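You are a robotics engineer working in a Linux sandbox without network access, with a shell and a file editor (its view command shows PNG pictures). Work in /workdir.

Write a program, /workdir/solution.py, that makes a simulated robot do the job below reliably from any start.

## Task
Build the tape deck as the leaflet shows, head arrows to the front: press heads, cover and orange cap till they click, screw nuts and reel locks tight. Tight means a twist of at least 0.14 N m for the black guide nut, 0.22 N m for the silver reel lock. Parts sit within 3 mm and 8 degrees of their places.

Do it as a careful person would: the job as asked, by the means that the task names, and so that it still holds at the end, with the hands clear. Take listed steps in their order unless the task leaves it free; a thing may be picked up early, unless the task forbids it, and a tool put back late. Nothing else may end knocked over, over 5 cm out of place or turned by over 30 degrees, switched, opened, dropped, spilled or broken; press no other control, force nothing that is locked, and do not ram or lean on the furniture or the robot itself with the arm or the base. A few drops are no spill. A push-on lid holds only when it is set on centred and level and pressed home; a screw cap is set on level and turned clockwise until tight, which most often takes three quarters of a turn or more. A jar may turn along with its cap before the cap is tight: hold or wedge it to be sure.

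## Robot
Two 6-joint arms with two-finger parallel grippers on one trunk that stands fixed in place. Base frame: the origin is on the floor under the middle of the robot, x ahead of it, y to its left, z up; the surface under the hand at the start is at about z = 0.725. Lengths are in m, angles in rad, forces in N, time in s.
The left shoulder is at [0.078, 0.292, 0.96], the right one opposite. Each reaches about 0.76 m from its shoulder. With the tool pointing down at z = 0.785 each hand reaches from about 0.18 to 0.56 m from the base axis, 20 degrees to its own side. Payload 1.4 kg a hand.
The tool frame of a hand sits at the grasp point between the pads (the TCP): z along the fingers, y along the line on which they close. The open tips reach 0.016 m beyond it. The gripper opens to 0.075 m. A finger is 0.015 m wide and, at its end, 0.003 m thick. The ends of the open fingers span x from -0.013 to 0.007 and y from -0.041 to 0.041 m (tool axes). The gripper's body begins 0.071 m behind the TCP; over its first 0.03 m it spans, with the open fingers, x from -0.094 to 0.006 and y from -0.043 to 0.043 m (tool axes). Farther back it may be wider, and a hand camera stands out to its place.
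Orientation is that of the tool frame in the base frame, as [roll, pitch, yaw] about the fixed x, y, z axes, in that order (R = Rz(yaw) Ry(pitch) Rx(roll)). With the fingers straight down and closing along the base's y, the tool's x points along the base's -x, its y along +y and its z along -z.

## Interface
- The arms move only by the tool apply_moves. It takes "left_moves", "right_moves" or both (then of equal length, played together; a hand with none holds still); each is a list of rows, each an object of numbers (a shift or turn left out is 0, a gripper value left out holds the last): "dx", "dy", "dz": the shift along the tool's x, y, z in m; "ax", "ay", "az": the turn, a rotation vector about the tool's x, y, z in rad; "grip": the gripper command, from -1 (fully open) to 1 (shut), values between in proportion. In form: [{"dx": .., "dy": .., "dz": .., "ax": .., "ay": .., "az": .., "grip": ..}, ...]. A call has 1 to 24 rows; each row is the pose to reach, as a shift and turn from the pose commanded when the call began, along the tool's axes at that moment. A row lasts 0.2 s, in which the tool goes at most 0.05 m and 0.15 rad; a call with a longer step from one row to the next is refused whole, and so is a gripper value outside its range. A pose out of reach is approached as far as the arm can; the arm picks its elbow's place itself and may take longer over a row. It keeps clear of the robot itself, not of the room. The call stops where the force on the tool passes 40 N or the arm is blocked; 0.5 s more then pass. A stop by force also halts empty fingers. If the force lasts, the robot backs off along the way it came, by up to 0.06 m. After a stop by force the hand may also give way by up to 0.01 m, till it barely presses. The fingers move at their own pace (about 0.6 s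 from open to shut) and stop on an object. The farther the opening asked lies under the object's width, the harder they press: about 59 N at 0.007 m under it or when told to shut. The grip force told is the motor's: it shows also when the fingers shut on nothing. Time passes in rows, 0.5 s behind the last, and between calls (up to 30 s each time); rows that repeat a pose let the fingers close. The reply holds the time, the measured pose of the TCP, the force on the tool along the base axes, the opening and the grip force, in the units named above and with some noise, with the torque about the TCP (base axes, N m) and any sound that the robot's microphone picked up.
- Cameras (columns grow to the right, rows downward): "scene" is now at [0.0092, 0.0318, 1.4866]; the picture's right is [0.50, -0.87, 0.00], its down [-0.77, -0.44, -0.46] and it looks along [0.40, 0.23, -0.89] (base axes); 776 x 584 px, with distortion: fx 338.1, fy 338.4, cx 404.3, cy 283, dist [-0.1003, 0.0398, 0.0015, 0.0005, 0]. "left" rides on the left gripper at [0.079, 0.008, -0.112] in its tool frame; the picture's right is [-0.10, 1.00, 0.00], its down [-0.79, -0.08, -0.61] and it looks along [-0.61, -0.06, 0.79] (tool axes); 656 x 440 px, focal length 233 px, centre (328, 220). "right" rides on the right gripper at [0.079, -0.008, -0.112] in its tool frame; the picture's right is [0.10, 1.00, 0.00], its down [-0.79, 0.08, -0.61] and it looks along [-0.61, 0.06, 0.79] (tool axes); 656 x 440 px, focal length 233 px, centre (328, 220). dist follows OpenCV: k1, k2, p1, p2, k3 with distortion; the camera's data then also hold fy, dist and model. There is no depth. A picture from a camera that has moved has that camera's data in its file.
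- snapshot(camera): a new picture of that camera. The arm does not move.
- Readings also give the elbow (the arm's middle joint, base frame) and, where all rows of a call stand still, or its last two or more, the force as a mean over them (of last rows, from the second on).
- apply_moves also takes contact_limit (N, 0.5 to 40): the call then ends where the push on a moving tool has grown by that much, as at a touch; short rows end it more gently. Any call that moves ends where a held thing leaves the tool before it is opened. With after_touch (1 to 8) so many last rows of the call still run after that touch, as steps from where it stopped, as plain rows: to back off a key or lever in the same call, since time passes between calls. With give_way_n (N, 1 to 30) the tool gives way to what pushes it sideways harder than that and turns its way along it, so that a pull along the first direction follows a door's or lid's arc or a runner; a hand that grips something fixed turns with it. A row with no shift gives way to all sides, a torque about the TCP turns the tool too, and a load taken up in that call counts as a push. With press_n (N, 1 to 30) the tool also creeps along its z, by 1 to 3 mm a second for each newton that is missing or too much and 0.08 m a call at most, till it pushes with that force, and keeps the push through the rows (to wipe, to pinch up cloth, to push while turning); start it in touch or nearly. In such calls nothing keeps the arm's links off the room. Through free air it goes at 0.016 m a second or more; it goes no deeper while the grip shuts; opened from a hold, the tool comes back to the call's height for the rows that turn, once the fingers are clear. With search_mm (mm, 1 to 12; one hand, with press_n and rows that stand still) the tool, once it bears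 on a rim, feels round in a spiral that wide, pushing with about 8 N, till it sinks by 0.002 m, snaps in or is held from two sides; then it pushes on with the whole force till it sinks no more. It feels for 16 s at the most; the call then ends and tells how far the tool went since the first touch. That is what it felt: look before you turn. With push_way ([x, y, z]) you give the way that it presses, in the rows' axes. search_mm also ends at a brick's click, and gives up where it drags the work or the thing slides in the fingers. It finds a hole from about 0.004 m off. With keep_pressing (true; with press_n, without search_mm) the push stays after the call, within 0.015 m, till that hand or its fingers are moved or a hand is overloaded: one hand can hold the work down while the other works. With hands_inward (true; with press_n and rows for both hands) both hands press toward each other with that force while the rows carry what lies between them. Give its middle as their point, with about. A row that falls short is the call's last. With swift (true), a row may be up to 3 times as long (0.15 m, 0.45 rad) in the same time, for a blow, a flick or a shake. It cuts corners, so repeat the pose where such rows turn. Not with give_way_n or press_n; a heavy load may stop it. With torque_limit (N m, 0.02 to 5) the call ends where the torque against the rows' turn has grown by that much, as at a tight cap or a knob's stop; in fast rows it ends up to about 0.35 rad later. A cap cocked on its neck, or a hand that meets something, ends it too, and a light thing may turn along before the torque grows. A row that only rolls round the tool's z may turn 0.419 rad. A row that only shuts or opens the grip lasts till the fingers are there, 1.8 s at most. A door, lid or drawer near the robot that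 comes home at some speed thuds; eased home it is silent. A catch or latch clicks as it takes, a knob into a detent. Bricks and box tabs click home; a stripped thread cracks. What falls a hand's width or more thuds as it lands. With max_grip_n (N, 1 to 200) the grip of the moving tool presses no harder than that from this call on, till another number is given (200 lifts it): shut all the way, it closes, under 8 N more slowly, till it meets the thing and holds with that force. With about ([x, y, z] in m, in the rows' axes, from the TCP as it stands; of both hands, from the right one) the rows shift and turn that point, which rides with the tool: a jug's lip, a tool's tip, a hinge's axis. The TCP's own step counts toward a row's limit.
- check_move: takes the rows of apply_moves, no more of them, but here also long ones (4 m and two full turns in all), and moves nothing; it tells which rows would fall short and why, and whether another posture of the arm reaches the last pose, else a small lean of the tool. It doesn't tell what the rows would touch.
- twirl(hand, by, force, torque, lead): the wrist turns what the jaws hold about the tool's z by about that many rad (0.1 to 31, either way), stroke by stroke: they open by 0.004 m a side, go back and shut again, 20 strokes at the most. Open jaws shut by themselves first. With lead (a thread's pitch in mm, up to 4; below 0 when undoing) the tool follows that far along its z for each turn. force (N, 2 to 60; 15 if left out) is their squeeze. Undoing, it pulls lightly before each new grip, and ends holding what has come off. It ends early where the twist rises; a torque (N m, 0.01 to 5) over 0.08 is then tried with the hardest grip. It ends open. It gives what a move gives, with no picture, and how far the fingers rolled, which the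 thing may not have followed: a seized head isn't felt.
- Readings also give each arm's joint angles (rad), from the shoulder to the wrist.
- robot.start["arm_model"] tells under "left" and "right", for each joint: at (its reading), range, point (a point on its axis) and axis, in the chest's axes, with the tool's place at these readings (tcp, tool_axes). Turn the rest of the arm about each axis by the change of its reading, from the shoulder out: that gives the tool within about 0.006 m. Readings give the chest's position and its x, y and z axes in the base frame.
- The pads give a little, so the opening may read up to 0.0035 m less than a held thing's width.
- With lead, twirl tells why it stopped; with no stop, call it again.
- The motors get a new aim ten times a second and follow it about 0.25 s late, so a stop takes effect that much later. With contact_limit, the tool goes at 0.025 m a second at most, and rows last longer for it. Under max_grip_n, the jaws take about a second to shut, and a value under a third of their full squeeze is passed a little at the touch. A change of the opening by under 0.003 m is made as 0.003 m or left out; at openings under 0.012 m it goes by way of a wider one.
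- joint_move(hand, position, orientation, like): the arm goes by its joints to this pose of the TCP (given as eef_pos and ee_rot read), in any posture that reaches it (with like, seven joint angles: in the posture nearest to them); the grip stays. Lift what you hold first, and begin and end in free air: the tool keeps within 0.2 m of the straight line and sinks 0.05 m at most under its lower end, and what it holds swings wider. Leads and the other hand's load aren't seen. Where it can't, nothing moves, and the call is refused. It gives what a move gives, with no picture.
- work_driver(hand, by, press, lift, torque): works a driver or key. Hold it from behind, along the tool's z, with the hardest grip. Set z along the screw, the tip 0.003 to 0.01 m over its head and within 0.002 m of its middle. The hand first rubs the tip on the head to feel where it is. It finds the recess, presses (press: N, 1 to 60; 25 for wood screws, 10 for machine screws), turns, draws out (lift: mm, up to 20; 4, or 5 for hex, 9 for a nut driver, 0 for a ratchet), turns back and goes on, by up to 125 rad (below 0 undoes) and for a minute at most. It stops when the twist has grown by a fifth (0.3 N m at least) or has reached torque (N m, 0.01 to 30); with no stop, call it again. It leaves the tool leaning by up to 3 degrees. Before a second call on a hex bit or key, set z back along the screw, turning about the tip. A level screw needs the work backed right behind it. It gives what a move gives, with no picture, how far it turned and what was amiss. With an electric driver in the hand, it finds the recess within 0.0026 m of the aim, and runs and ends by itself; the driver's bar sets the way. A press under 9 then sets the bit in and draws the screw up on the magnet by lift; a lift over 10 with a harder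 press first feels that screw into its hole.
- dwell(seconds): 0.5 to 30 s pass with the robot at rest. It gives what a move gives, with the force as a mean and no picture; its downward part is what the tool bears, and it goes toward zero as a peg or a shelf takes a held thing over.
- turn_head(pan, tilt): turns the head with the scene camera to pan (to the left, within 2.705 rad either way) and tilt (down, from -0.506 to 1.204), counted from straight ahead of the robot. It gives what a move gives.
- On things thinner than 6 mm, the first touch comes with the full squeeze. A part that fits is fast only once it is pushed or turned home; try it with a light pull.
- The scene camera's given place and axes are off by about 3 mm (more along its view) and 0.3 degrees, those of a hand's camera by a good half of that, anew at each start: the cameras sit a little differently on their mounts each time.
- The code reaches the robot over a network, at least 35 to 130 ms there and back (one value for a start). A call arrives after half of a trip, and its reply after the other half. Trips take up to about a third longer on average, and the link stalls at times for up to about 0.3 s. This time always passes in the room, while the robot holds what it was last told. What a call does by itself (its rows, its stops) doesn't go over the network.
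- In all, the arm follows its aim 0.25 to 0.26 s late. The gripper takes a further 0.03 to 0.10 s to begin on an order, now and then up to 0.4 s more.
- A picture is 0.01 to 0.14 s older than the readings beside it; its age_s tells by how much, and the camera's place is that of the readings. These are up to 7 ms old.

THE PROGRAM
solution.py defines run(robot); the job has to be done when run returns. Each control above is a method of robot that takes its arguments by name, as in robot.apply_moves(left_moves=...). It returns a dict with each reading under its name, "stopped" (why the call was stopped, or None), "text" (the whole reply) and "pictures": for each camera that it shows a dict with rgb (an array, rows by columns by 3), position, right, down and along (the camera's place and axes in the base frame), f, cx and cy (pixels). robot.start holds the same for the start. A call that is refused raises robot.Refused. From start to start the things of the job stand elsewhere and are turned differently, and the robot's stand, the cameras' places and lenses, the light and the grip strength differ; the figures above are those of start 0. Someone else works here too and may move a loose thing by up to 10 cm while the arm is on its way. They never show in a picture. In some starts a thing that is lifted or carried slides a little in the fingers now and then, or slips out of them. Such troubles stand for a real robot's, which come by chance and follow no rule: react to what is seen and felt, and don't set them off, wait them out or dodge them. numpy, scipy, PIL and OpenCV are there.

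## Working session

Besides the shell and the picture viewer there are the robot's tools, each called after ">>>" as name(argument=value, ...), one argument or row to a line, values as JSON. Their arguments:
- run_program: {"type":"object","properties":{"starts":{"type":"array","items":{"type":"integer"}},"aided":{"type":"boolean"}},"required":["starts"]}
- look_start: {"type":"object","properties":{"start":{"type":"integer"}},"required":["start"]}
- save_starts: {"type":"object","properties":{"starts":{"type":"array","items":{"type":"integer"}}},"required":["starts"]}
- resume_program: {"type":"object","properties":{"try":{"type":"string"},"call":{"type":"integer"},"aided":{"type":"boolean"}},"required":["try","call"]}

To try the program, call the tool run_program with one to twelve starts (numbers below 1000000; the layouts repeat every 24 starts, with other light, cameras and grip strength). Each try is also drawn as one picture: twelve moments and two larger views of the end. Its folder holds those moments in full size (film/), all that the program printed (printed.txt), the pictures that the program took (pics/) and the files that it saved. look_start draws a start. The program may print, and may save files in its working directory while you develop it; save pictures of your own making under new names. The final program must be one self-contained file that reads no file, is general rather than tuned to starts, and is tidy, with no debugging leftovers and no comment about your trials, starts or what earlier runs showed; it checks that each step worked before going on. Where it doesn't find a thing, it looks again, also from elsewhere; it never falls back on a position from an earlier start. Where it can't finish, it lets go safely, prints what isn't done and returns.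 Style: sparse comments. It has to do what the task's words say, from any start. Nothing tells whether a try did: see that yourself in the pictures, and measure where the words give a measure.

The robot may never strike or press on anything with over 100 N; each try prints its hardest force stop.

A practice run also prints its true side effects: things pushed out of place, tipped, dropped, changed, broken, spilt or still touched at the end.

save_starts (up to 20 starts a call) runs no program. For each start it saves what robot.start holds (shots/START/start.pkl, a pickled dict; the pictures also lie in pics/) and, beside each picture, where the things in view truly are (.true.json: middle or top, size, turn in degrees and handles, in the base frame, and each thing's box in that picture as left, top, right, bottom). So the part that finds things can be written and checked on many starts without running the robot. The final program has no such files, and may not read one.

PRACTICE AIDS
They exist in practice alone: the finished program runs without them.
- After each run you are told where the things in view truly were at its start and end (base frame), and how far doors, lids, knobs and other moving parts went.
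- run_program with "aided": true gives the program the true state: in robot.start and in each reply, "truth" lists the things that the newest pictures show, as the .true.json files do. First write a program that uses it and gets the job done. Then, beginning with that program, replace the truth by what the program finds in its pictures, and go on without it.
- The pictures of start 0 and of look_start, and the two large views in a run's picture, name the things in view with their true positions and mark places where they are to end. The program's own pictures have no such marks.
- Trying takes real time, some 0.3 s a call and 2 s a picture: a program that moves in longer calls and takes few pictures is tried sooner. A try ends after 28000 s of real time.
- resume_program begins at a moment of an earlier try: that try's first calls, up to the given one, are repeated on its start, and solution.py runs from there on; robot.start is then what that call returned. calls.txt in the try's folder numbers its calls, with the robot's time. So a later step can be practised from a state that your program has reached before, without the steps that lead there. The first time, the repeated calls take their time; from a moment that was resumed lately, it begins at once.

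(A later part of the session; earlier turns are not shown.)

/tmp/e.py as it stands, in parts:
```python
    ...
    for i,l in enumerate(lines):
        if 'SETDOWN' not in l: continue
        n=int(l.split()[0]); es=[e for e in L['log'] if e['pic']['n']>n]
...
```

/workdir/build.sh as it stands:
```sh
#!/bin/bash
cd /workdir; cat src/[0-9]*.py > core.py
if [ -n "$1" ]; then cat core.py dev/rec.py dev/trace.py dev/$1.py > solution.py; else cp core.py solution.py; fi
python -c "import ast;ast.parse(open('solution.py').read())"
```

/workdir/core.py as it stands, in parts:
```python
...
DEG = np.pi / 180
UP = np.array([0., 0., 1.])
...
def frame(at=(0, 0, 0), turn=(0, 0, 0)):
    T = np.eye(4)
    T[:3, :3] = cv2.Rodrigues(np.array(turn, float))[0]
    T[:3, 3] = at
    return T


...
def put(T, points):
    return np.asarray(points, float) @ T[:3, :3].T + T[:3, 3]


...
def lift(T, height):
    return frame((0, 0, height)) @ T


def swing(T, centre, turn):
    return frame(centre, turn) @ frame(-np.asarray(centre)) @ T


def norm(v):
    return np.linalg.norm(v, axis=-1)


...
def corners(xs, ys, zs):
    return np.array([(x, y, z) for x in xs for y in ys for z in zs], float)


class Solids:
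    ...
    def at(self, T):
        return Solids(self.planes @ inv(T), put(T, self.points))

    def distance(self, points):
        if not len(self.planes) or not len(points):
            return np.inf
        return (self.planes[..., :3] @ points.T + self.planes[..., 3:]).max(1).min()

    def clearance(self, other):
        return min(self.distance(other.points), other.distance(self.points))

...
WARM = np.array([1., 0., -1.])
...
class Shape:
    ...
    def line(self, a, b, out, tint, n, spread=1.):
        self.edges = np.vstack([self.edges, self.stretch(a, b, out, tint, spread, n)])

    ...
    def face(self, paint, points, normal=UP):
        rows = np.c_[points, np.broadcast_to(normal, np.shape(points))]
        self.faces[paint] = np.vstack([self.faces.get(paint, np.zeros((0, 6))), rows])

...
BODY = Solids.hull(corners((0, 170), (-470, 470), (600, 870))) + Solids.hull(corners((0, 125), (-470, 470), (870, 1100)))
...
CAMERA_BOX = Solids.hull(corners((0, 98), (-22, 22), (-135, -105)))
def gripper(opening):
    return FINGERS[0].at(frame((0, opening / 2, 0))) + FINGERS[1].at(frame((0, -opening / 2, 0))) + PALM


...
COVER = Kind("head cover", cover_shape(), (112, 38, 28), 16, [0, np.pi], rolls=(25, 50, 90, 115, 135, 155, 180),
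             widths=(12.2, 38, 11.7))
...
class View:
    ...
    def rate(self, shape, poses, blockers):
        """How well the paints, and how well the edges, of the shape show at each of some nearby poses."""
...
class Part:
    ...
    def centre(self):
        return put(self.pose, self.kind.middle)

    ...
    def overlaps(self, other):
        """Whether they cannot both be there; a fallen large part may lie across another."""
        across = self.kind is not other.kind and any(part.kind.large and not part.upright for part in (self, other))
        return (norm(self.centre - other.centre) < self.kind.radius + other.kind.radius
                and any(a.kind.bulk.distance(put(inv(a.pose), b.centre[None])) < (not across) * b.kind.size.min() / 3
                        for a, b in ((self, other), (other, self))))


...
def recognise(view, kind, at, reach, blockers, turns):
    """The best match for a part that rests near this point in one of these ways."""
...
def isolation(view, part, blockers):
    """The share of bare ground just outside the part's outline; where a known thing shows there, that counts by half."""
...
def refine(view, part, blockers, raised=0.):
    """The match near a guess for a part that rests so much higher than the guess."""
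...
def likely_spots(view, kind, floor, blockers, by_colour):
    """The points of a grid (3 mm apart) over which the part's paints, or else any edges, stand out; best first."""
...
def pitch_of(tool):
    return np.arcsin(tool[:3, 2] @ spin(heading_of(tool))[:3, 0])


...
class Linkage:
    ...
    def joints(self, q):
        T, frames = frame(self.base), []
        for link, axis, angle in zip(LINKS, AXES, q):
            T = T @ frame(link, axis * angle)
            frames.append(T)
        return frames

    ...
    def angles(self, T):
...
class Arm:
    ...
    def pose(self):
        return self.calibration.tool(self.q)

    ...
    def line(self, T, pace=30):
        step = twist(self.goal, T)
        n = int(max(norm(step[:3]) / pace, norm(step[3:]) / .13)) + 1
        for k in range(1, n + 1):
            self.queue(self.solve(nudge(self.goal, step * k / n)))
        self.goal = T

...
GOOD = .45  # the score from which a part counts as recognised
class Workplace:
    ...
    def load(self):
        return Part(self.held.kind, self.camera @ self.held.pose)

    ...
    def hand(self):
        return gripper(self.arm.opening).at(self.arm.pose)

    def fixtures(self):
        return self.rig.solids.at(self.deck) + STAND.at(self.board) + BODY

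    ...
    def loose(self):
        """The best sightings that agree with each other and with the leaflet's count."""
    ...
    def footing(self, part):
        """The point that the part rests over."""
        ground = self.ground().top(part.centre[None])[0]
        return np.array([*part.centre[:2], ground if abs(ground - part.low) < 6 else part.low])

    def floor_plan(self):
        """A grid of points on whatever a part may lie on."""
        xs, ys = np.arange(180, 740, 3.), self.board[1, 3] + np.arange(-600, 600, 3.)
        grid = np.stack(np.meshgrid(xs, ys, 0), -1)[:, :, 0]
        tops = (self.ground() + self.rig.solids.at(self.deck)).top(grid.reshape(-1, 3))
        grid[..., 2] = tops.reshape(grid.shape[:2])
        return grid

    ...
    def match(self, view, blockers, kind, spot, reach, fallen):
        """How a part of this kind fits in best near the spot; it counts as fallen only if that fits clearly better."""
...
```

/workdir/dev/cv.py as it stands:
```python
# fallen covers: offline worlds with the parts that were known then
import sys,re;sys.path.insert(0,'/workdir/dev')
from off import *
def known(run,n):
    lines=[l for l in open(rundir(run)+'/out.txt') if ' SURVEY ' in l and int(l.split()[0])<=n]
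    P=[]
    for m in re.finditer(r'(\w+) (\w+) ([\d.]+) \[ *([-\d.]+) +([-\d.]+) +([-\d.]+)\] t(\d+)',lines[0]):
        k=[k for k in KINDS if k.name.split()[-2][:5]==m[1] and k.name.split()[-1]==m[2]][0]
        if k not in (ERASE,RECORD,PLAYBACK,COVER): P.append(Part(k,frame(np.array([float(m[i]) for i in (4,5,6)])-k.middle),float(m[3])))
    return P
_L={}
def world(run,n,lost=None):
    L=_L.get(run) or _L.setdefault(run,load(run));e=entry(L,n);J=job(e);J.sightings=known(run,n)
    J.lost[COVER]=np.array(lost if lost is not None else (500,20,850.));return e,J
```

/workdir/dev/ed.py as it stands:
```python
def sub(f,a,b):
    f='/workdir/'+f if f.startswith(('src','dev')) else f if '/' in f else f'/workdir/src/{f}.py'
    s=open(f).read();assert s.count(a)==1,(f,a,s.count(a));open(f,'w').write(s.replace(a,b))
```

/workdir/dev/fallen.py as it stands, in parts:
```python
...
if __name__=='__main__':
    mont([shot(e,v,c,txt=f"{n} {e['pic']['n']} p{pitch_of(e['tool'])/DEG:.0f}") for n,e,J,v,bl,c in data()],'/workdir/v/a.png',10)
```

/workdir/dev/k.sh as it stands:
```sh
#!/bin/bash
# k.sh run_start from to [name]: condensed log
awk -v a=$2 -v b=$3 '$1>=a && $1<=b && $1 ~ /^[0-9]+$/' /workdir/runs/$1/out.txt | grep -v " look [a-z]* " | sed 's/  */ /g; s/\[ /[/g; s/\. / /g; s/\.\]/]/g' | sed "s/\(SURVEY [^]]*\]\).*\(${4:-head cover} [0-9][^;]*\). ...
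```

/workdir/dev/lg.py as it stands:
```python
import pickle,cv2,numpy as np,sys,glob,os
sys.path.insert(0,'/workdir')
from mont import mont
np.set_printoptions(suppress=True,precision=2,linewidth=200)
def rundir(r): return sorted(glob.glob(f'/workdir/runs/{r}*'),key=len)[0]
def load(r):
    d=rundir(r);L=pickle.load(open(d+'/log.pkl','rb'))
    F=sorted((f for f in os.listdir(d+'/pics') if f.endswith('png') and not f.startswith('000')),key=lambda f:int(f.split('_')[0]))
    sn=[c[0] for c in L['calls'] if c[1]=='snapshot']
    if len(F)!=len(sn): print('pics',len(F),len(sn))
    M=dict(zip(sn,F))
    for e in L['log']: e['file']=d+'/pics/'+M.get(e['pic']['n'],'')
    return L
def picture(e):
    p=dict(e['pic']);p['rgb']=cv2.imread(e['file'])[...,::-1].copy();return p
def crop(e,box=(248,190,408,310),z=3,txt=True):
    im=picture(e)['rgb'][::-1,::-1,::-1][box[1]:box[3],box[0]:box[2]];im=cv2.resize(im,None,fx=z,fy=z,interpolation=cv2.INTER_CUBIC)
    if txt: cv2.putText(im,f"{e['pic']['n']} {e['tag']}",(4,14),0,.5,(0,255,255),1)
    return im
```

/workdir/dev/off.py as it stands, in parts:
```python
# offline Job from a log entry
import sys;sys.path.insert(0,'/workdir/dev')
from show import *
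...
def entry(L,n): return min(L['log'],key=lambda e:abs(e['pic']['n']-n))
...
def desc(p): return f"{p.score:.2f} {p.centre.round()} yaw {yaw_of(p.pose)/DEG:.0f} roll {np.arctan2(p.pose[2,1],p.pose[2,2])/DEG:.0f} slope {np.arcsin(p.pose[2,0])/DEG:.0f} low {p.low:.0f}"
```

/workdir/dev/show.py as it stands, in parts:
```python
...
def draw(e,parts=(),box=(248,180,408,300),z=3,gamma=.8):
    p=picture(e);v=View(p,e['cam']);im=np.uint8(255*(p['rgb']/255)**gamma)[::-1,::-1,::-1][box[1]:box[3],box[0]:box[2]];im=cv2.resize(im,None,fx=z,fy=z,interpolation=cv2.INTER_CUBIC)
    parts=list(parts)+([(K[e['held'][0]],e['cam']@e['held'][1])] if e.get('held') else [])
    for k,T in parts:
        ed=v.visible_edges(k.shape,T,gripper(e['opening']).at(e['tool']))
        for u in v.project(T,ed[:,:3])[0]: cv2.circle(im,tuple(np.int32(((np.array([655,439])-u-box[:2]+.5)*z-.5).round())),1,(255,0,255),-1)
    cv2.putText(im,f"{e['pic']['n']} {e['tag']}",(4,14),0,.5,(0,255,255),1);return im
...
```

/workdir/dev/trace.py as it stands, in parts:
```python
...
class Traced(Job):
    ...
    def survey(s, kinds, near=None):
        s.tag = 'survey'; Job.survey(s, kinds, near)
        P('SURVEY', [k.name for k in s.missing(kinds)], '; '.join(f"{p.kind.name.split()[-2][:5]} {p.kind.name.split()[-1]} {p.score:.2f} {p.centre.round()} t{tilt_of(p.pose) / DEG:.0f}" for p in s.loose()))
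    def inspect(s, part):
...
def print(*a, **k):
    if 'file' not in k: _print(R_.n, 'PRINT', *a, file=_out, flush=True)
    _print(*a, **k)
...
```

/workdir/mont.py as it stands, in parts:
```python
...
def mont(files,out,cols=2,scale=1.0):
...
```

```bash
cd /workdir && sed -i "s/if 'SETDOWN' not in l: continue/if not l.endswith('SETDOWN') or not l[0].isdigit(): continue/; s/while k in C and C\[k\]\[1\]=='apply_moves' and .*: k+=1/while k in C and C[k][1]!='snapshot' and C[k][3]['left_finger_gap']*1e3<e['opening']+3: k+=1/" /tmp/e.py && python /tmp/e.py
```

```text
020_start11 183 p -39 op 11 lean 3.4 side -2.5 low 8.6 xy [247.  50.] F [1. 0. 3.] | 
020_start22 173 p 49 op 11 lean 3.6 side 0.5 low 0.5 xy [297.  -3.] F [-1.  2.  0.] | 
021_start7 147 p 63 op 38 lean 3.8 side 0.3 low 1.2 xy [243. 600.] F [-1. -2.  4.] -> lean 3.1 side 0.9 low 50.7 xy [257. 579.] F [-0. -0. -1.] | 155  inspect 0.52 moved [ 1.   0.5 -0.6]
022_start1 152 p -62 op 37 lean 3.5 side 0.3 low 0.0 xy [246. 348.] F [-0.  1.  3.] -> lean 3.6 side 0.3 low 0.3 xy [246. 348.] F [-0.  0.  3.] | 161  inspect None at [244. 349. 781.] wa
022_start1 197 p 52 op 37 lean 6.5 side 0.4 low 3.8 xy [298. 506.] F [-1. -2.  7.] -> lean 6.6 side 0.4 low 4.1 xy [298. 506.] F [-0.  0.  0.] | 206  inspect None at [297. 507. 781.] wa
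022_start1 216 p -52 op 37 lean 6.1 side -0.4 low 3.1 xy [247. 300.] F [-1. -2.  4.] -> lean 5.8 side 0.0 low 1.3 xy [248. 300.] F [-1. -1.  3.] | 225  inspect None at [246. 301. 781.] wa
022_start1 252 p 52 op 37 lean 14.7 side 1.5 low 1.0 xy [298. 100.] F [-0.  1.  3.] -> lean 14.9 side 1.8 low 1.1 xy [298.  99.] F [-1.  1.  4.] | 261  inspect None at [295. 100. 782.] wa
022_start11 70 p 49 op 11 lean 5.0 side -2.5 low 4.4 xy [302.  -6.] F [-2.  1.  4.] -> lean 5.0 side -2.5 low 4.9 xy [302.  -6.] F [-0. -0.  0.] | 79  inspect None at [302.  -7. 781.] was
022_start17 68 p -59 op 11 lean 3.1 side -0.7 low 0.2 xy [244. 301.] F [0. 1. 4.] -> lean 3.0 side -0.8 low -1.8 xy [244. 301.] F [-0. -1.  0.] | 77  inspect None at [246. 298. 781.] was
022_start17 126 p -40 op 11 lean 1.8 side -0.6 low -0.7 xy [243. 253.] F [-1.  0.  3.] -> lean 1.4 side -0.0 low -1.5 xy [242. 255.] F [-1.  1.  1.] | 134  inspect 0.56 moved [ 2.6  7.7 -2.1]
022_start2 79 p -62 op 37 lean 3.8 side -0.3 low 6.9 xy [246. 301.] F [-1.  1.  6.] -> lean 3.9 side -0.3 low 7.4 xy [247. 301.] F [ 0. -1. -0.] | 88  inspect None at [248. 301. 781.] was
022_start2 96 p 62 op 37 lean 7.3 side -0.6 low 3.0 xy [246. 550.] F [-1. -2.  5.] -> lean 7.3 side -0.6 low 3.3 xy [246. 550.] F [ 0.  1. -0.] | 105  inspect None at [245. 550. 781.] wa
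022_start2 126 p -52 op 37 lean 4.4 side 0.1 low 1.6 xy [245. 299.] F [-0. -0.  5.] -> lean 4.4 side 0.1 low 1.9 xy [245. 299.] F [-1. -0.  0.] | 135  inspect None at [244. 299. 781.] wa
022_start20 68 p -62 op 38 lean 2.8 side 1.6 low 1.5 xy [246. 302.] F [-2.  1.  4.] -> lean 2.9 side 1.4 low 2.0 xy [246. 302.] F [ 0. -1. -0.] | 77  inspect None at [245. 301. 781.] was
022_start20 105 p 52 op 37 lean 3.1 side -0.3 low 2.3 xy [245. 601.] F [-0. -2.  4.] -> lean 3.1 side -0.3 low 2.7 xy [245. 601.] F [ 1. -0.  0.] | 114  inspect 0.60 moved [ 1.4 -0.8 -2.8]
022_start3 58 p -52 op 38 lean 2.5 side 0.2 low 0.7 xy [244. 247.] F [-0.  1.  3.] -> lean 2.5 side 0.2 low 0.7 xy [244. 247.] F [-0.  1.  2.] | 67  inspect None at [243. 247. 781.] was
022_start3 99 p 52 op 37 lean 6.9 side -0.6 low 9.0 xy [255. 552.] F [-0. -2.  9.] -> lean 6.1 side -1.1 low -0.2 xy [252. 550.] F [-0. -0.  1.] | 108  inspect None at [256. 551. 781.] wa
022_start3 119 p -52 op 38 lean 2.9 side 0.8 low -3.4 xy [247. 294.] F [-0.  1.  1.] -> lean 3.0 side 0.7 low -3.9 xy [247. 294.] F [ 0. -0. -0.] | 128  inspect 0.59 moved [ 0.9  0.8 -0.3]
022_start8 69 p -59 op 11 lean 3.1 side 0.1 low -0.9 xy [242. 296.] F [0. 1. 3.] -> lean 3.1 side 0.3 low -1.4 xy [242. 296.] F [-0.  0.  2.] | 79  inspect None at [242. 296. 781.] was
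022_start8 92 p -39 op 11 lean 4.1 side 0.2 low -3.9 xy [246. 300.] F [-1.  1.  0.] -> lean 4.1 side 0.1 low -4.1 xy [246. 300.] F [-0.  0.  0.] | 100  inspect None at [245. 300. 781.] wa
```

```bash
cd /workdir && cat > /tmp/f.py <<'E'
import sys;sys.path.insert(0,'/workdir/dev')
from off import *
ims=[]
for run,ns in (('022_start2',(88,105,135)),('022_start20',(77,114)),('022_start3',(67,108,128)),('022_start11',(79,)),('022_start8',(79,100)),('022_start17',(77,134)),('021_start7',(155,))):
    L=load(run)
    for n in ns:
        e=entry(L,n);im=draw(e,box=(178,60,478,340),z=1);cv2.putText(im,f"{run[9:]} p{pitch_of(e['tool'])/DEG:.0f}",(4,34),0,.5,(0,255,255),1);ims.append(im)
mont(ims,'/workdir/v/a.png',5)
E
python /tmp/f.py
```

```text
(no output)
```

View /workdir/v/a.png

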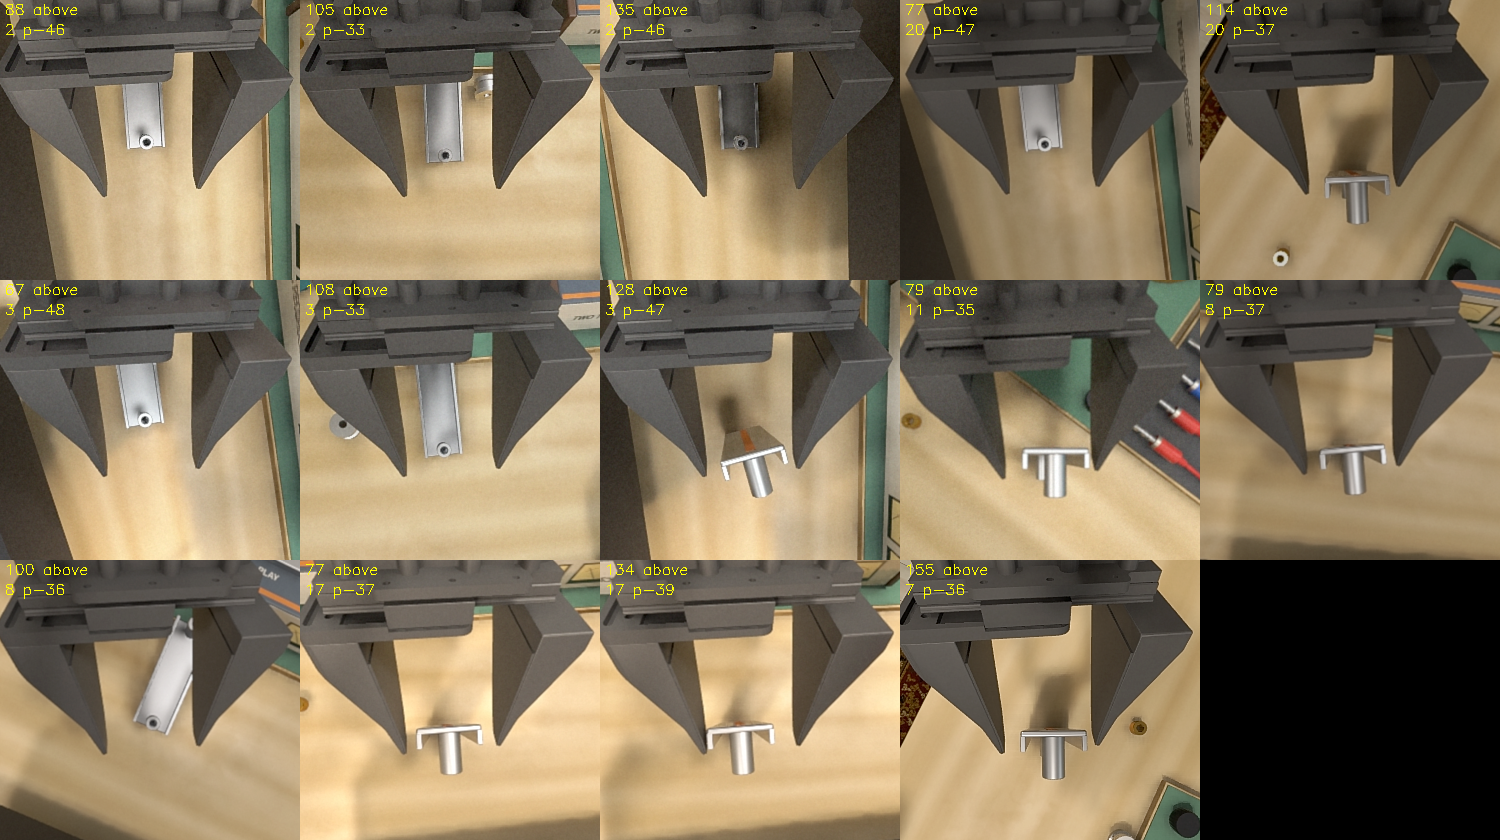

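```bash
cd /workdir && cp -r src /tmp/src_022 && cat > /tmp/g.py <<'E'
import sys;sys.path.insert(0,'/workdir/dev')
from cv import *
ims=[]
for run,n in (('022_start20',114),('022_start3',128),('022_start11',79),('022_start8',79),('022_start17',77),('022_start17',134),('021_start7',155)):
    e,J=world(run,n);L=load(run)
    p=[x for x in L['log'] if x['held'] and x['pic']['n']<n][-1]
    T=p['cam']@p['held'][1];part=Part(COVER,T);part=Part(COVER,lift(T,725-part.low),.7)
    v=J.view;b=J.hand()+J.fixtures()
    r=refine(v,part,b);m=J.match(v,b,COVER,J.footing(part),12,True)
    print(run,n,'track',desc(r),np.round(v.rate(COVER.shape,r.pose[None],b),2).ravel(),'| match',desc(m))
    ims+=[at(e,r.centre+40*UP,[r],45),at(e,r.centre+40*UP,[m],45)]
mont(ims,'/workdir/v/a.png',4)
E
python /tmp/g.py
python - <<'E'
import sys;sys.path.insert(0,'/workdir/dev')
from ed import sub
sub('20_models','''        s.line((50 * side, -2, 28), (50 * side, 2, 28), (side, 0, 0), WARM, 4)
''','''        s.line((50 * side, -2, 28), (50 * side, 2, 28), (side, 0, 0), WARM, 4)
        s.face("grey", corners([56 * side], range(-15, 16, 6), [27]), (side, 0, 0))
''')
E
./build.sh drop; python /tmp/g.py
```

```text
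022_start20 114 track 0.60 [245. 600. 778.] yaw 84 roll -36 slope -89 low 722 [0.82 0.75] | match 0.60 [245. 600. 779.] yaw 81 roll -39 slope -89 low 722
022_start3 128 track 0.58 [247. 295. 779.] yaw -55 roll -25 slope 90 low 723 [0.52 0.94] | match 0.59 [247. 295. 779.] yaw 123 roll 23 slope -90 low 723
022_start11 79 track 0.12 [294.   1. 781.] yaw 27 roll -21 slope -86 low 725 [0.27 0.39] | match 0.40 [308. -14. 780.] yaw -43 roll 12 slope -86 low 724
022_start8 79 track 0.41 [242. 298. 780.] yaw 22 roll 172 slope 88 low 724 [0.81 0.56] | match 0.30 [241. 295. 781.] yaw -113 roll 41 slope -87 low 725
022_start17 77 track 0.11 [243. 297. 778.] yaw 27 roll 157 slope 87 low 721 [0.6  0.25] | match 0.40 [245. 301. 781.] yaw -149 roll 16 slope -89 low 725
022_start17 134 track 0.11 [242. 252. 781.] yaw -124 roll -119 slope -85 low 723 [0.76 0.21] | match 0.56 [247. 259. 778.] yaw 79 roll 80 slope -89 low 722
021_start7 155 track 0.21 [244. 599. 779.] yaw -64 roll -177 slope -90 low 723 [1.01 0.3 ] | match 0.52 [245. 601. 781.] yaw -6 roll 49 slope -88 low 725
022_start20 114 track 0.66 [245. 600. 778.] yaw 84 roll -36 slope -89 low 722 [0.94 0.75] | match 0.66 [245. 600. 779.] yaw 81 roll -39 slope -89 low 722
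022_start3 128 track 0.74 [247. 295. 779.] yaw -55 roll -25 slope 90 low 723 [0.73 0.94] | match 0.77 [247. 295. 779.] yaw 121 roll 20 slope -90 low 723
022_start11 79 track 0.15 [294.   1. 781.] yaw 27 roll -21 slope -86 low 725 [0.39 0.39] | match 0.12 [306. -12. 781.] yaw -13 roll 41 slope -89 low 725
022_start8 79 track 0.43 [242. 298. 780.] yaw 22 roll 172 slope 88 low 724 [0.87 0.56] | match 0.57 [243. 296. 780.] yaw -108 roll -122 slope -87 low 722
022_start17 77 track 0.11 [243. 297. 778.] yaw 27 roll 157 slope 87 low 721 [0.59 0.25] | match 0.49 [246. 302. 780.] yaw 128 roll 131 slope -88 low 724
022_start17 134 track 0.11 [242. 252. 781.] yaw -124 roll -119 slope -85 low 723 [0.76 0.21] | match 0.53 [247. 259. 778.] yaw 79 roll 80 slope -89 low 722
021_start7 155 track 0.18 [244. 599. 779.] yaw -64 roll -177 slope -90 low 723 [0.81 0.3 ] | match 0.55 [249. 603. 780.] yaw 13 roll -105 slope -85 low 723
```

View /workdir/v/a.png

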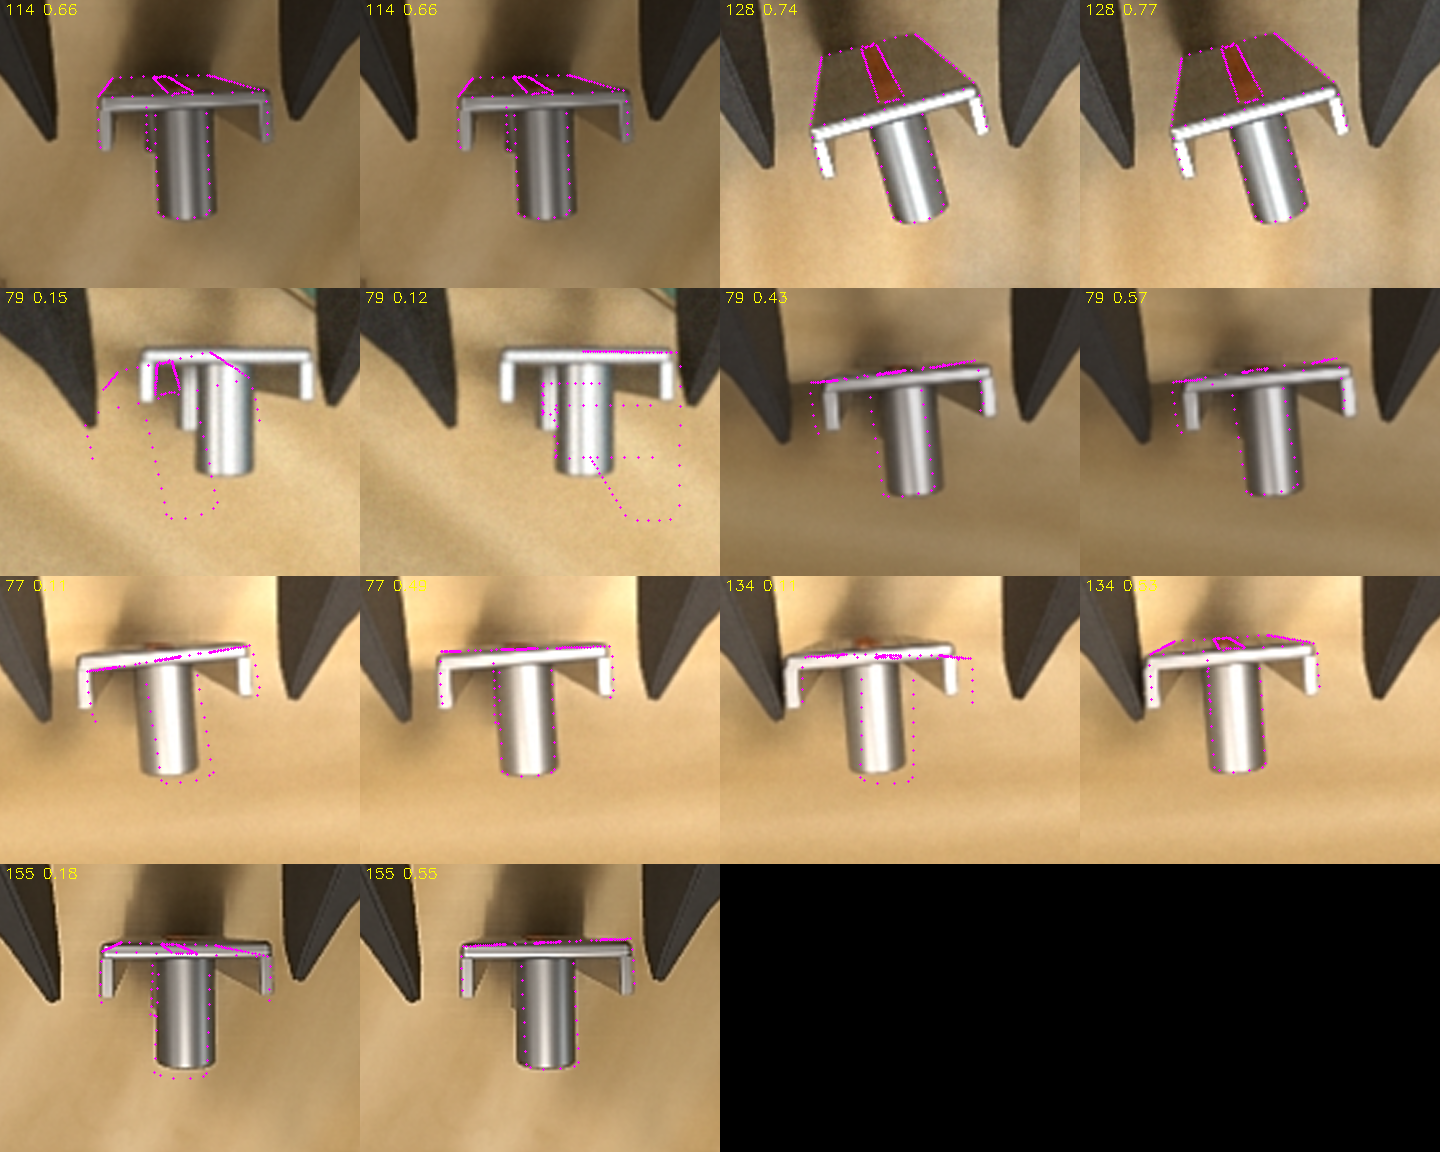

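```bash
cd /workdir && cat /tmp/b.py | cut -c1-220; cat > /tmp/h.py <<'E'
import sys;sys.path.insert(0,'/workdir/dev')
from cv import *
ims=[]
for n in (38,43):
    e,J=world('022_start0',n,(535,-12,850.));v=J.view;b=J.hand()+J.fixtures();floor=J.floor_plan()
    b2=sum((p.solids for p in J.loose() if p.score>GOOD),b)
    print([(p.kind.name[:9],p.centre.round().tolist()) for p in J.loose() if norm(p.centre-(535,-12,752))<90])
    for c in (True,False):
        sp=likely_spots(v,COVER,floor,b2,c);print(n,c,sp[:5].round().tolist())
    p=J.match(v,b2,COVER,np.array([535,-12,737.]),25,True);print(desc(p),np.round(v.rate(COVER.shape,p.pose[None],b2),2).ravel(),isolation(v,p,b2),[o.kind.name for o in J.loose() if o.overlaps(p)], b2.distance(p.centre[None]))
    ims.append(at(e,p.centre,[p],110,480))
mont(ims,'/workdir/v/a.png',3)
E
python /tmp/h.py; dev/k.sh 022_start0 28 60 | head; dev/k.sh 022_start2 126 200 | grep -v "load\|between" | head -30
```

```text
import sys;sys.path.insert(0,'/workdir/dev')
from cv import *
C={'018_start11':(117,135),'018_start2':(116,135),'019_start7':(111,135),'021_start7':(129,150),'021_start11':(115,132),'021_start12':(122,140),'021_start2':(147,170),'021_start22':(136,158),'021_start1':(96,116)}
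for run in list(C)[int(sys.argv[1])::2]:
    a,b=C[run];L=load(run)
    ns=[e['pic']['n'] for e in L['log'] if a<e['pic']['n']<=b and e['tag']=='survey'][:4]
    for n in ns:
        try: e,J=world(run,n)
        except Exception as x: print(run,n,repr(x));continue
        t0=time.time();J.scan(J.view,J.hand()+J.fixtures(),J.floor_plan(),[COVER],True)
        S=sorted((p for p in J.sightings if p.kind is COVER),key=lambda p:-p.score);U=[]
        for p in S:
            if not any(norm(p.centre-o.centre)<15 for o in U): U.append(p)
        print(run,n,round(time.time()-t0),'loose',[round(float(p.score),2) for p in J.loose() if p.kind is COVER],' | '.join(desc(p) for p in U[:2]),flush=True)
[('empty gol', [603.0, -2.0, 751.0]), ('rubber pi', [451.0, 4.0, 744.0])]
38 True [[438.0, 138.0, 822.0], [531.0, 6.0, 737.0], [723.0, -108.0, 725.0], [426.0, -102.0, 725.0], [633.0, -105.0, 725.0]]
38 False [[447.0, 6.0, 737.0], [402.0, -72.0, 737.0]]
0.78 [539. -15. 752.] yaw 106 roll -0 slope -0 low 738 [0.99 0.83] 0.8691393 ['empty gold reel'] 1.8996841265364992
[('empty gol', [603.0, -2.0, 751.0]), ('rubber pi', [451.0, 4.0, 744.0])]
43 True [[675.0, 60.0, 725.0], [525.0, 6.0, 737.0], [612.0, -114.0, 725.0], [702.0, -111.0, 725.0], [597.0, 126.0, 788.0]]
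43 False [[648.0, -0.0, 737.0], [444.0, 3.0, 737.0]]
0.18 [537. -23. 763.] yaw 80 roll 111 slope -3 low 737 [1.  0.4] 0.46315303 [] 12.983668255271255
28 load 0.84 ch [0.5 -0.3 -0 ] tilt 0
28 picked True 37.0 tips 15.23
28 TESTDROP -59 76
31 PRINT head cover: test drop
31 RESUME
36 SITS 0.01 [0 -0 8.2] 0 truth None
126 picked True 37.1 tips 8.34
126 SETDOWN
135 inspect None at [244 299 781] was 0.70 
137 SURVEY [] head cover 0.57 [243 221 734] t170
139 inspect 0.53 moved [-0.9 0.4 4.1] tilt 166 
142 inspect 0.72 moved [-0.8 0.9 1.5] tilt 179 
142 plan False [241 222 740] pitch -40 take 28 56 [-52 49 30 -46 26 -33] place 34 56 [-9 17 57 -85 -51 -75]
166 PRINT head cover: the fingers do not get a good hold of it
166 RESUME
171 SITS 0.0 [0 -0 0.3] 1 truth None
174 inspect 0.64 moved [-0.2 1.5 -3 ] tilt 178 
175 !! apply {'left hand out of reach, approached as far as the arm can': "row 13 (row 13: the arm would meet the robot's body; short by 0.002 m and 0
175 PRINT head cover: left hand out of reach, approached as far as the arm can
175 RESUME
177 !! apply {'left hand out of reach, approached as far as the arm can': "row 1 (row 1: the arm would meet the robot's body; short by 0.007 m and 0.0
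177 PRINT head cover: left hand out of reach, approached as far as the arm can
177 RESUME
179 !! apply {'left hand out of reach, approached as far as the arm can': "row 1 (row 1: the arm would meet the robot's body; short by 0.006 m and 0.0
179 PRINT head cover: left hand out of reach, approached as far as the arm can
179 RESUME
181 !! apply {'left hand out of reach, approached as far as the arm can': "row 1 (row 1: the arm would meet the robot's body; short by 0.008 m and 0.0
181 PRINT head cover: left hand out of reach, approached as far as the arm can
181 RESUME
183 !! apply {'left hand out of reach, approached as far as the arm can': "row 1 (row 1: the arm would meet the robot's body; short by 0.005 m and 0.0
183 PRINT head cover: left hand out of reach, approached as far as the arm can
183 RESUME
185 !! apply {'left hand out of reach, approached as far as the arm can': "row 1 (row 1: the arm would meet the robot's body; short by 0.006 m and 0.0
185 PRINT head cover: left hand out of reach, approached as far as the arm can
185 RESUME
187 !! apply {'left hand out of reach, approached as far as the arm can': "row 2 (row 2: the arm would meet the robot's body; short by 0.003 m and 0.0
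```

View /workdir/v/a.png

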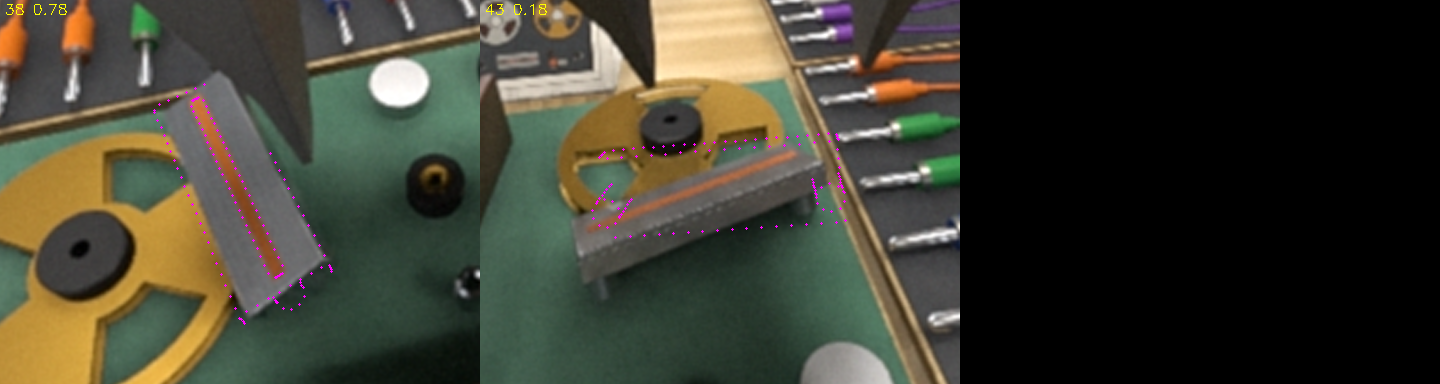

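```bash
cd /workdir && cat > /tmp/i.py <<'E'
import sys,glob;sys.path.insert(0,'/workdir/dev')
from cv import *
def test(run,n,c,tag):
    e,J=world(run,n);v=J.view;b=J.hand()+J.fixtures()
    p=recognise(v,COVER,np.array([*c[:2],737.]),14,b,COVER.standing)
    out=[]
    for r in (-25,-15,15,25):
        q=refine(v,Part(COVER,swing(p.pose,put(p.pose,28*UP),p.pose[:3,0]*r*DEG)),b);q=refine(v,q,b)
        out.append(f"{np.arctan2(q.pose[2,1],q.pose[2,2])/DEG:.0f}:{q.score:.2f}")
    print(tag,run,n,e['tag'],f'{p.score:.2f}',out,flush=True)
for n in (37,39,41,43): test('022_start1',n,(526,6),'LEAN')
for n in (38,43): test('022_start0',n,(539,-15),'LEAN')
for d in sorted(glob.glob('runs/022_*'))[:8]:
    run=d[5:];L=load(run);l=next(x for x in open(d+'/out.txt') if ' plan ' in x);c=[float(x) for x in l.split('[')[1].split(']')[0].split()];n=int(l.split()[0])
    for m in (n,n+2): test(run,m,c,'level')
E
python /tmp/i.py; python - <<'E'
import glob,re,collections
O=collections.Counter()
for f in glob.glob('/workdir/runs/0[12]*/out.txt'):
    on=False;d=None
    for l in open(f):
        if ' == ' in l: on='head cover' in l
        if on and ' plan ' in l: d=l.split()[2]
        if on and ' picked ' in l and d=='True':
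            m=re.search(r'picked (?:True |False )?([\d.]+)',l);O[float(m[1])]+=1
print(sorted(O.items()))
E
```

```text
LEAN 022_start1 37 survey 0.65 ['-19:0.71', '-18:0.71', '21:0.77', '22:0.77']
LEAN 022_start1 39 above 0.43 ['-8:0.48', '-1:0.52', '18:0.53', '19:0.52']
LEAN 022_start1 41 pick 0.58 ['-11:0.56', '-10:0.56', '23:0.74', '23:0.75']
LEAN 022_start1 43 pick 0.66 ['-11:0.64', '-10:0.63', '20:0.72', '23:0.76']
LEAN 022_start0 38 survey 0.77 ['-29:0.72', '-17:0.70', '22:0.82', '23:0.81']
LEAN 022_start0 43 survey 0.13 ['-42:0.15', '16:0.19', '17:0.19', '18:0.19']
level 022_start0 22 above 0.83 ['-2:0.85', '-2:0.84', '4:0.85', '3:0.85']
level 022_start0 24 pick 0.79 ['-2:0.83', '-3:0.81', '3:0.81', '3:0.79']
level 022_start1 23 above 0.78 ['-2:0.80', '-3:0.80', '2:0.83', '3:0.82']
level 022_start1 25 pick 0.76 ['-2:0.82', '-2:0.82', '2:0.79', '2:0.79']
level 022_start11 26 above 0.88 ['-7:0.87', '-6:0.87', '7:0.88', '7:0.88']
level 022_start11 28 pick 0.82 ['-4:0.83', '-4:0.83', '3:0.84', '4:0.84']
level 022_start13 24 above 0.82 ['-3:0.87', '-3:0.87', '-2:0.88', '4:0.87']
level 022_start13 26 pick 0.76 ['-2:0.83', '-2:0.83', '3:0.81', '-2:0.83']
level 022_start17 37 above 0.83 ['-3:0.86', '-4:0.86', '3:0.86', '3:0.86']
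level 022_start17 39 pick 0.72 ['-2:0.77', '-3:0.78', '3:0.73', '-2:0.79']
level 022_start2 45 above 0.88 ['-3:0.88', '-3:0.88', '-1:0.88', '4:0.84']
level 022_start2 47 pick 0.82 ['-2:0.87', '-3:0.88', '3:0.84', '3:0.83']
level 022_start20 24 above 0.84 ['-3:0.88', '-3:0.88', '-2:0.88', '4:0.87']
level 022_start20 26 pick 0.80 ['-4:0.81', '-3:0.82', '3:0.80', '2:0.83']
level 022_start22 47 above 0.87 ['-5:0.86', '-5:0.86', '4:0.88', '5:0.88']
level 022_start22 49 pick 0.75 ['-4:0.78', '-4:0.78', '4:0.76', '3:0.77']
[(36.9, 4), (37.0, 4), (37.1, 4), (37.2, 29), (37.3, 2), (37.4, 18), (37.5, 2), (38.3, 1)]
```

```bash
cd /workdir && dev/k.sh 022_start2 142 166 | head -30; python - <<'E'
import sys,glob,pickle,re;sys.path.insert(0,'/workdir/dev')
from off import *
A=Linkage('left')
def rp(r): return frame(np.array(r['left_eef_pos'])*1e3,Rotation.from_euler('xyz',r['left_ee_rot']).as_rotvec())
for f in sorted(glob.glob('runs/0[12]*/log.pkl')):
    try: L=pickle.load(open(f,'rb'))
    except Exception: continue
    k=0
    for c in L['calls']:
        t=[v for a,v in c[3].items() if 'out of reach' in a]
        if t and k<3:
            k+=1;T=rp(c[3]);q=A.angles(T);H=(gripper(56)+CAMERA_BOX).at(T)
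            print(f[5:16],c[0],t[0][:130],T[:3,3].round(),(q/DEG).round(),'clr',round(H.clearance(BODY)),'wrist',A.joints(q)[3][:3,3].round(),A.joints(q)[4][:3,3].round())
E
python dev/show.py full 022_start2 142 150 164 174; cp runs/022_start2/film/11_*.png /tmp/f11.png
```

```text
142 inspect 0.72 moved [-0.8 0.9 1.5] tilt 179 
142 plan False [241 222 740] pitch -40 take 28 56 [-52 49 30 -46 26 -33] place 34 56 [-9 17 57 -85 -51 -75]
144 between 0.56 tilt 175 miss [3.5 -1.4 -5.1]
146 between 0.49 tilt 175 miss [1.6 -1.4 -4.6]
148 between 0.48 tilt 175 miss [-0 0.9 -4.5]
150 between 0.5 tilt 174 miss [0.2 0.4 -1.7]
153 between 0.41 tilt 170 miss [0.1 0.1 1.5]
156 between 0.38 tilt 165 miss [-0.3 0.5 6.3]
158 between 0.32 tilt 161 miss [-0.7 0.7 10.2]
160 between 0.32 tilt 158 miss [-0 -1.9 8.7]
162 between 0.34 tilt 158 miss [1.6 0.2 5.9]
165 between 0.36 tilt 157 miss [-0.5 0.4 1.6]
166 PRINT head cover: the fingers do not get a good hold of it
166 RESUME
011_start2/ 106 row 12 (row 12: the arm would meet the robot's body; short by 0.007 m and 0.035 rad) [444. 300. 821.] [ -1.  15.  45. -99.   2.   1.] clr 80 wrist [ 324.  296. 1034.] [371. 295. 977.]
011_start2/ 107 row 12 (row 12: the arm would meet the robot's body; short by 0.009 m and 0.0 rad) [269. 499. 829.] [ 45.  -4.  62. -94.  -6. -13.] clr -15 wrist [ 189.  428. 1049.] [220. 459. 989.]
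011_start2/ 113 row 4 (row 4: joint 4 at its end (1 is at the shoulder); short by 0.004 m and 0.052 rad) [347. 513. 959.] [ 39.  34. -24.  -3.   5.  40.] clr 132 wrist [ 386.  564. 1195.] [ 379.  558. 1121.]
019_start22 670 row 1 (row 1: the arm can't take that pose from this posture; short by 0.0 m and 0.052 rad) [618. 240. 838.] [-12.  52. -22. -59.  30.  43.] clr 187 wrist [ 519.  203. 1056.] [556. 195. 992.]
021_start12 485 row 1 (row 1: the arm can't take that pose from this posture; short by 0.0 m and 0.07 rad) [440. 140. 831.] [-18.  42.  -9. -32.   0.  63.] clr 133 wrist [ 475.  169. 1071.] [474. 169. 997.]
021_start12 645 row 1 (row 1: the arm can't take that pose from this posture; short by 0.0 m and 0.052 rad) [556. 353. 840.] [  7.  59. -43. -19.  10.  72.] clr 289 wrist [ 554.  364. 1086.] [ 559.  365. 1012.]
021_start12 660 row 1 (row 1: the arm can't take that pose from this posture; short by 0.0 m and 0.052 rad) [557. 353. 841.] [  7.  59. -43. -16.  11.  91.] clr 320 wrist [ 554.  364. 1087.] [ 554.  364. 1013.]
022_start2/ 175 row 13 (row 13: the arm would meet the robot's body; short by 0.002 m and 0.105 rad) [207. 230. 881.] [ 15.  -0.  52. -38. -36.  11.] clr -8 wrist [ 270.  355. 1067.] [252. 350. 996.]
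022_start2/ 177 row 1 (row 1: the arm would meet the robot's body; short by 0.007 m and 0.0 rad) [207. 230. 881.] [ 15.  -0.  52. -38. -36.  11.] clr -8 wrist [ 270.  355. 1067.] [252. 350. 996.]
022_start2/ 179 row 1 (row 1: the arm would meet the robot's body; short by 0.006 m and 0.0 rad) [207. 230. 882.] [ 15.  -0.  52. -37. -36.  10.] clr -9 wrist [ 270.  355. 1068.] [252. 350. 997.]
```

View /workdir/v/a.png

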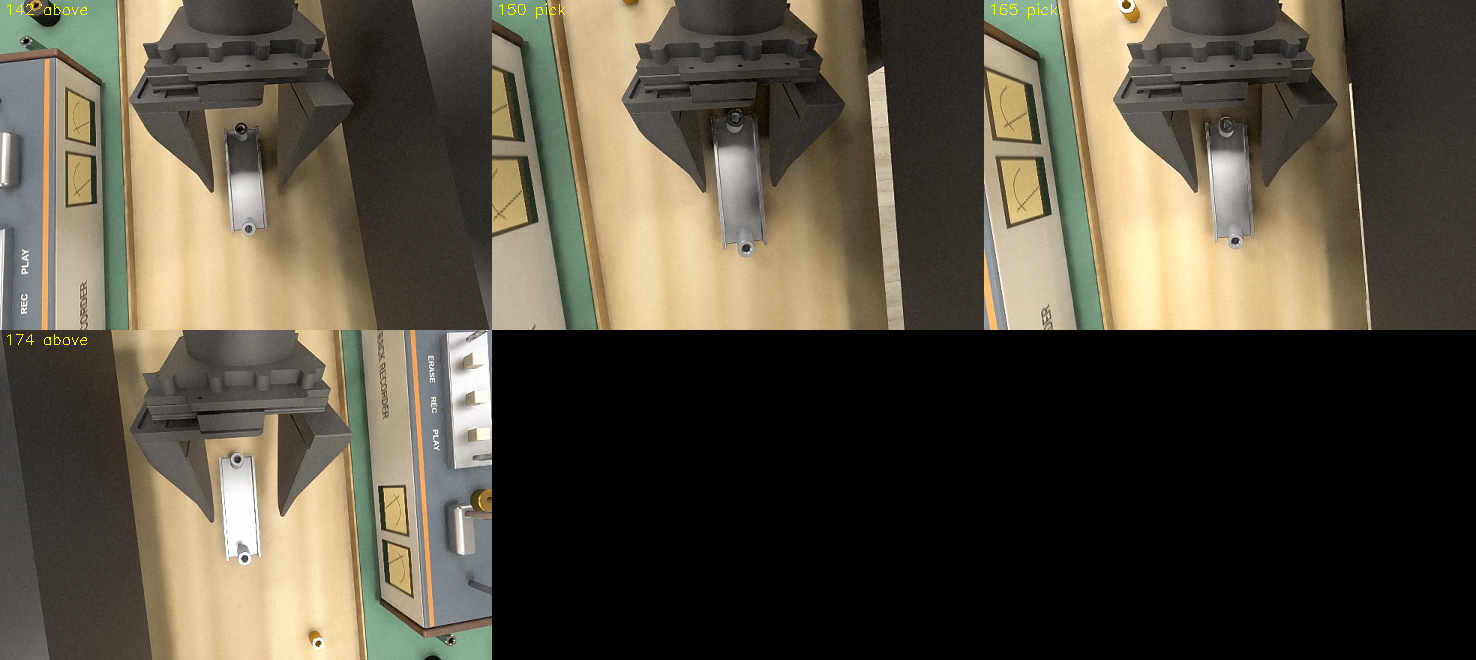

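```bash
cd /workdir && grep -n "TESTDROP\|==" runs/022_start23/out.txt | cut -c1-100; n=$(grep "TESTDROP" runs/022_start23/out.txt | tail -1 | cut -d' ' -f1); dev/k.sh 022_start23 $n 900 "gold reel" 130 | grep -v "load\|between" | head -24; echo; dev/k.sh 022_start11 28 140 | grep -v "load" | head -40
```

```text
15:25 == 3 head cover clock 78.5 cpu 32
24:32 TESTDROP 40 72
144:176 == 4 capstan sleeve clock 1171.9 cpu 847
168:197 == 5 rubber pinch roller clock 1206.7 cpu 849
196:222 == 13 full silver reel clock 1245.7 cpu 851
205:228 TESTDROP 27 65
239:263 == 14 empty gold reel clock 1312.7 cpu 858
248:269 TESTDROP -24 65
284:    s.step = LEAFLET.index(step); P('==', s.step, step.kind.name, 'clock', s.robot.clock, 'cpu',
269 picked True 35.0 tips 10.62
269 TESTDROP -24 65
272 PRINT empty gold reel: test drop
272 RESUME
277 SITS 0.02 [-0 0 17] 0 truth (array([191.2, -248.2, -62 ]), 113, 0)
279 SURVEY [] gold reel 0.89 [665 -60 748] t0
281 inspect 0.86 moved [1.4 -1.7 0.9] t-e [2.4 3.3 -0.5] tilt 0/0 
281 GIVEUP 0.86 [667 -61 749] 0
283 SURVEY [] gold reel 0.51 [667 -58 749] t0
285 inspect 0.84 moved [0.5 -2.4 -0.4] t-e [1.6 2.5 -0.2] tilt 0/0 
285 GIVEUP 0.84 [667 -61 748] 0
312 Traceback (most recent call last):
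312 PRINT line 1508, in go
312 END 1446.5 900.49

28 between 0.85 tilt 0 miss [-2.9 3.9 -7.9]
30 between 0.81 tilt 0 miss [-2.4 1.3 -4.7]
32 between 0.84 tilt 1 miss [-1.2 1.5 -2.7]
34 between 0.8 tilt 1 miss [-0.7 1.6 -1.7]
36 picked True 37.1 tips 17.68
36 TESTDROP 47 79
39 PRINT head cover: test drop
39 RESUME
44 SITS 0.02 [0.1 -0.2 2.6] 180 truth None
46 SURVEY [] head cover 0.74 [483 50 750] t0
49 inspect 0.47 moved [0.6 -1 0.4] tilt 0 
49 plan True [484 49 750] pitch 0 take 23 56 [-35 65 -36 -32 -0 -68] place 32 56 [-1 42 -6 -39 -0 -1]
51 between 0.25 tilt 0 miss [0.5 1.1 -0.2]
54 PRINT head cover: it is not between the fingers
54 RESUME
59 SITS 0.02 [0 -0.1 2.5] 180 truth None
62 inspect 0.50 moved [10.9 -3.2 7.1] tilt 97 
64 inspect 0.54 moved [2.9 3.8 3.9] tilt 100 
64 plan False [498 49 761] pitch -35 take 29 30 [-12 52 -0 -66 -35 89] place 28 30 [-49 14 63 -131 -7 -11]
66 between 0.19 tilt 102 miss [3.3 -3.3 2.3]
68 between 0.48 tilt 89 miss [-3 -0.1 -0.7]
70 picked True 11.3 tips 32.29
70 SETDOWN
79 inspect None at [302 -7 781] was 0.70 [('silver reel lock', 0.34), ('guide roller', 0.37)]
110 SURVEY ['head cover'] head cover 0.38 [395 -67 775] t95
112 inspect None at [395 -67 775] was 0.38 
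112 GIVEUP 0.37 [634 -173 740] 0
114 inspect None at [329 125 748] was 0.36 
117 inspect 0.34 moved [-25.8 -5.4 4.8] tilt 157 
117 GIVEUP 0.34 [604 -92 752] 157
120 inspect None at [286 916 761] was 0.34 
124 inspect None at [283 -81 739] was 0.33 
127 inspect 0.59 moved [0.9 1.2 4.7] tilt 91 [('guide roller', 0.35)]
127 plan False [306 -2 789] pitch -41 take 26 56 [-29 57 -9 -30 -36 56] place 28 56 [-49 30 60 -143 -9 -9]
129 between 0.8 tilt 91 miss [1.8 0.4 -3.9]
131 between 0.74 tilt 90 miss [0.7 -1.2 0.2]
133 picked True 37.1 tips 46.02
133 SETDOWN
```

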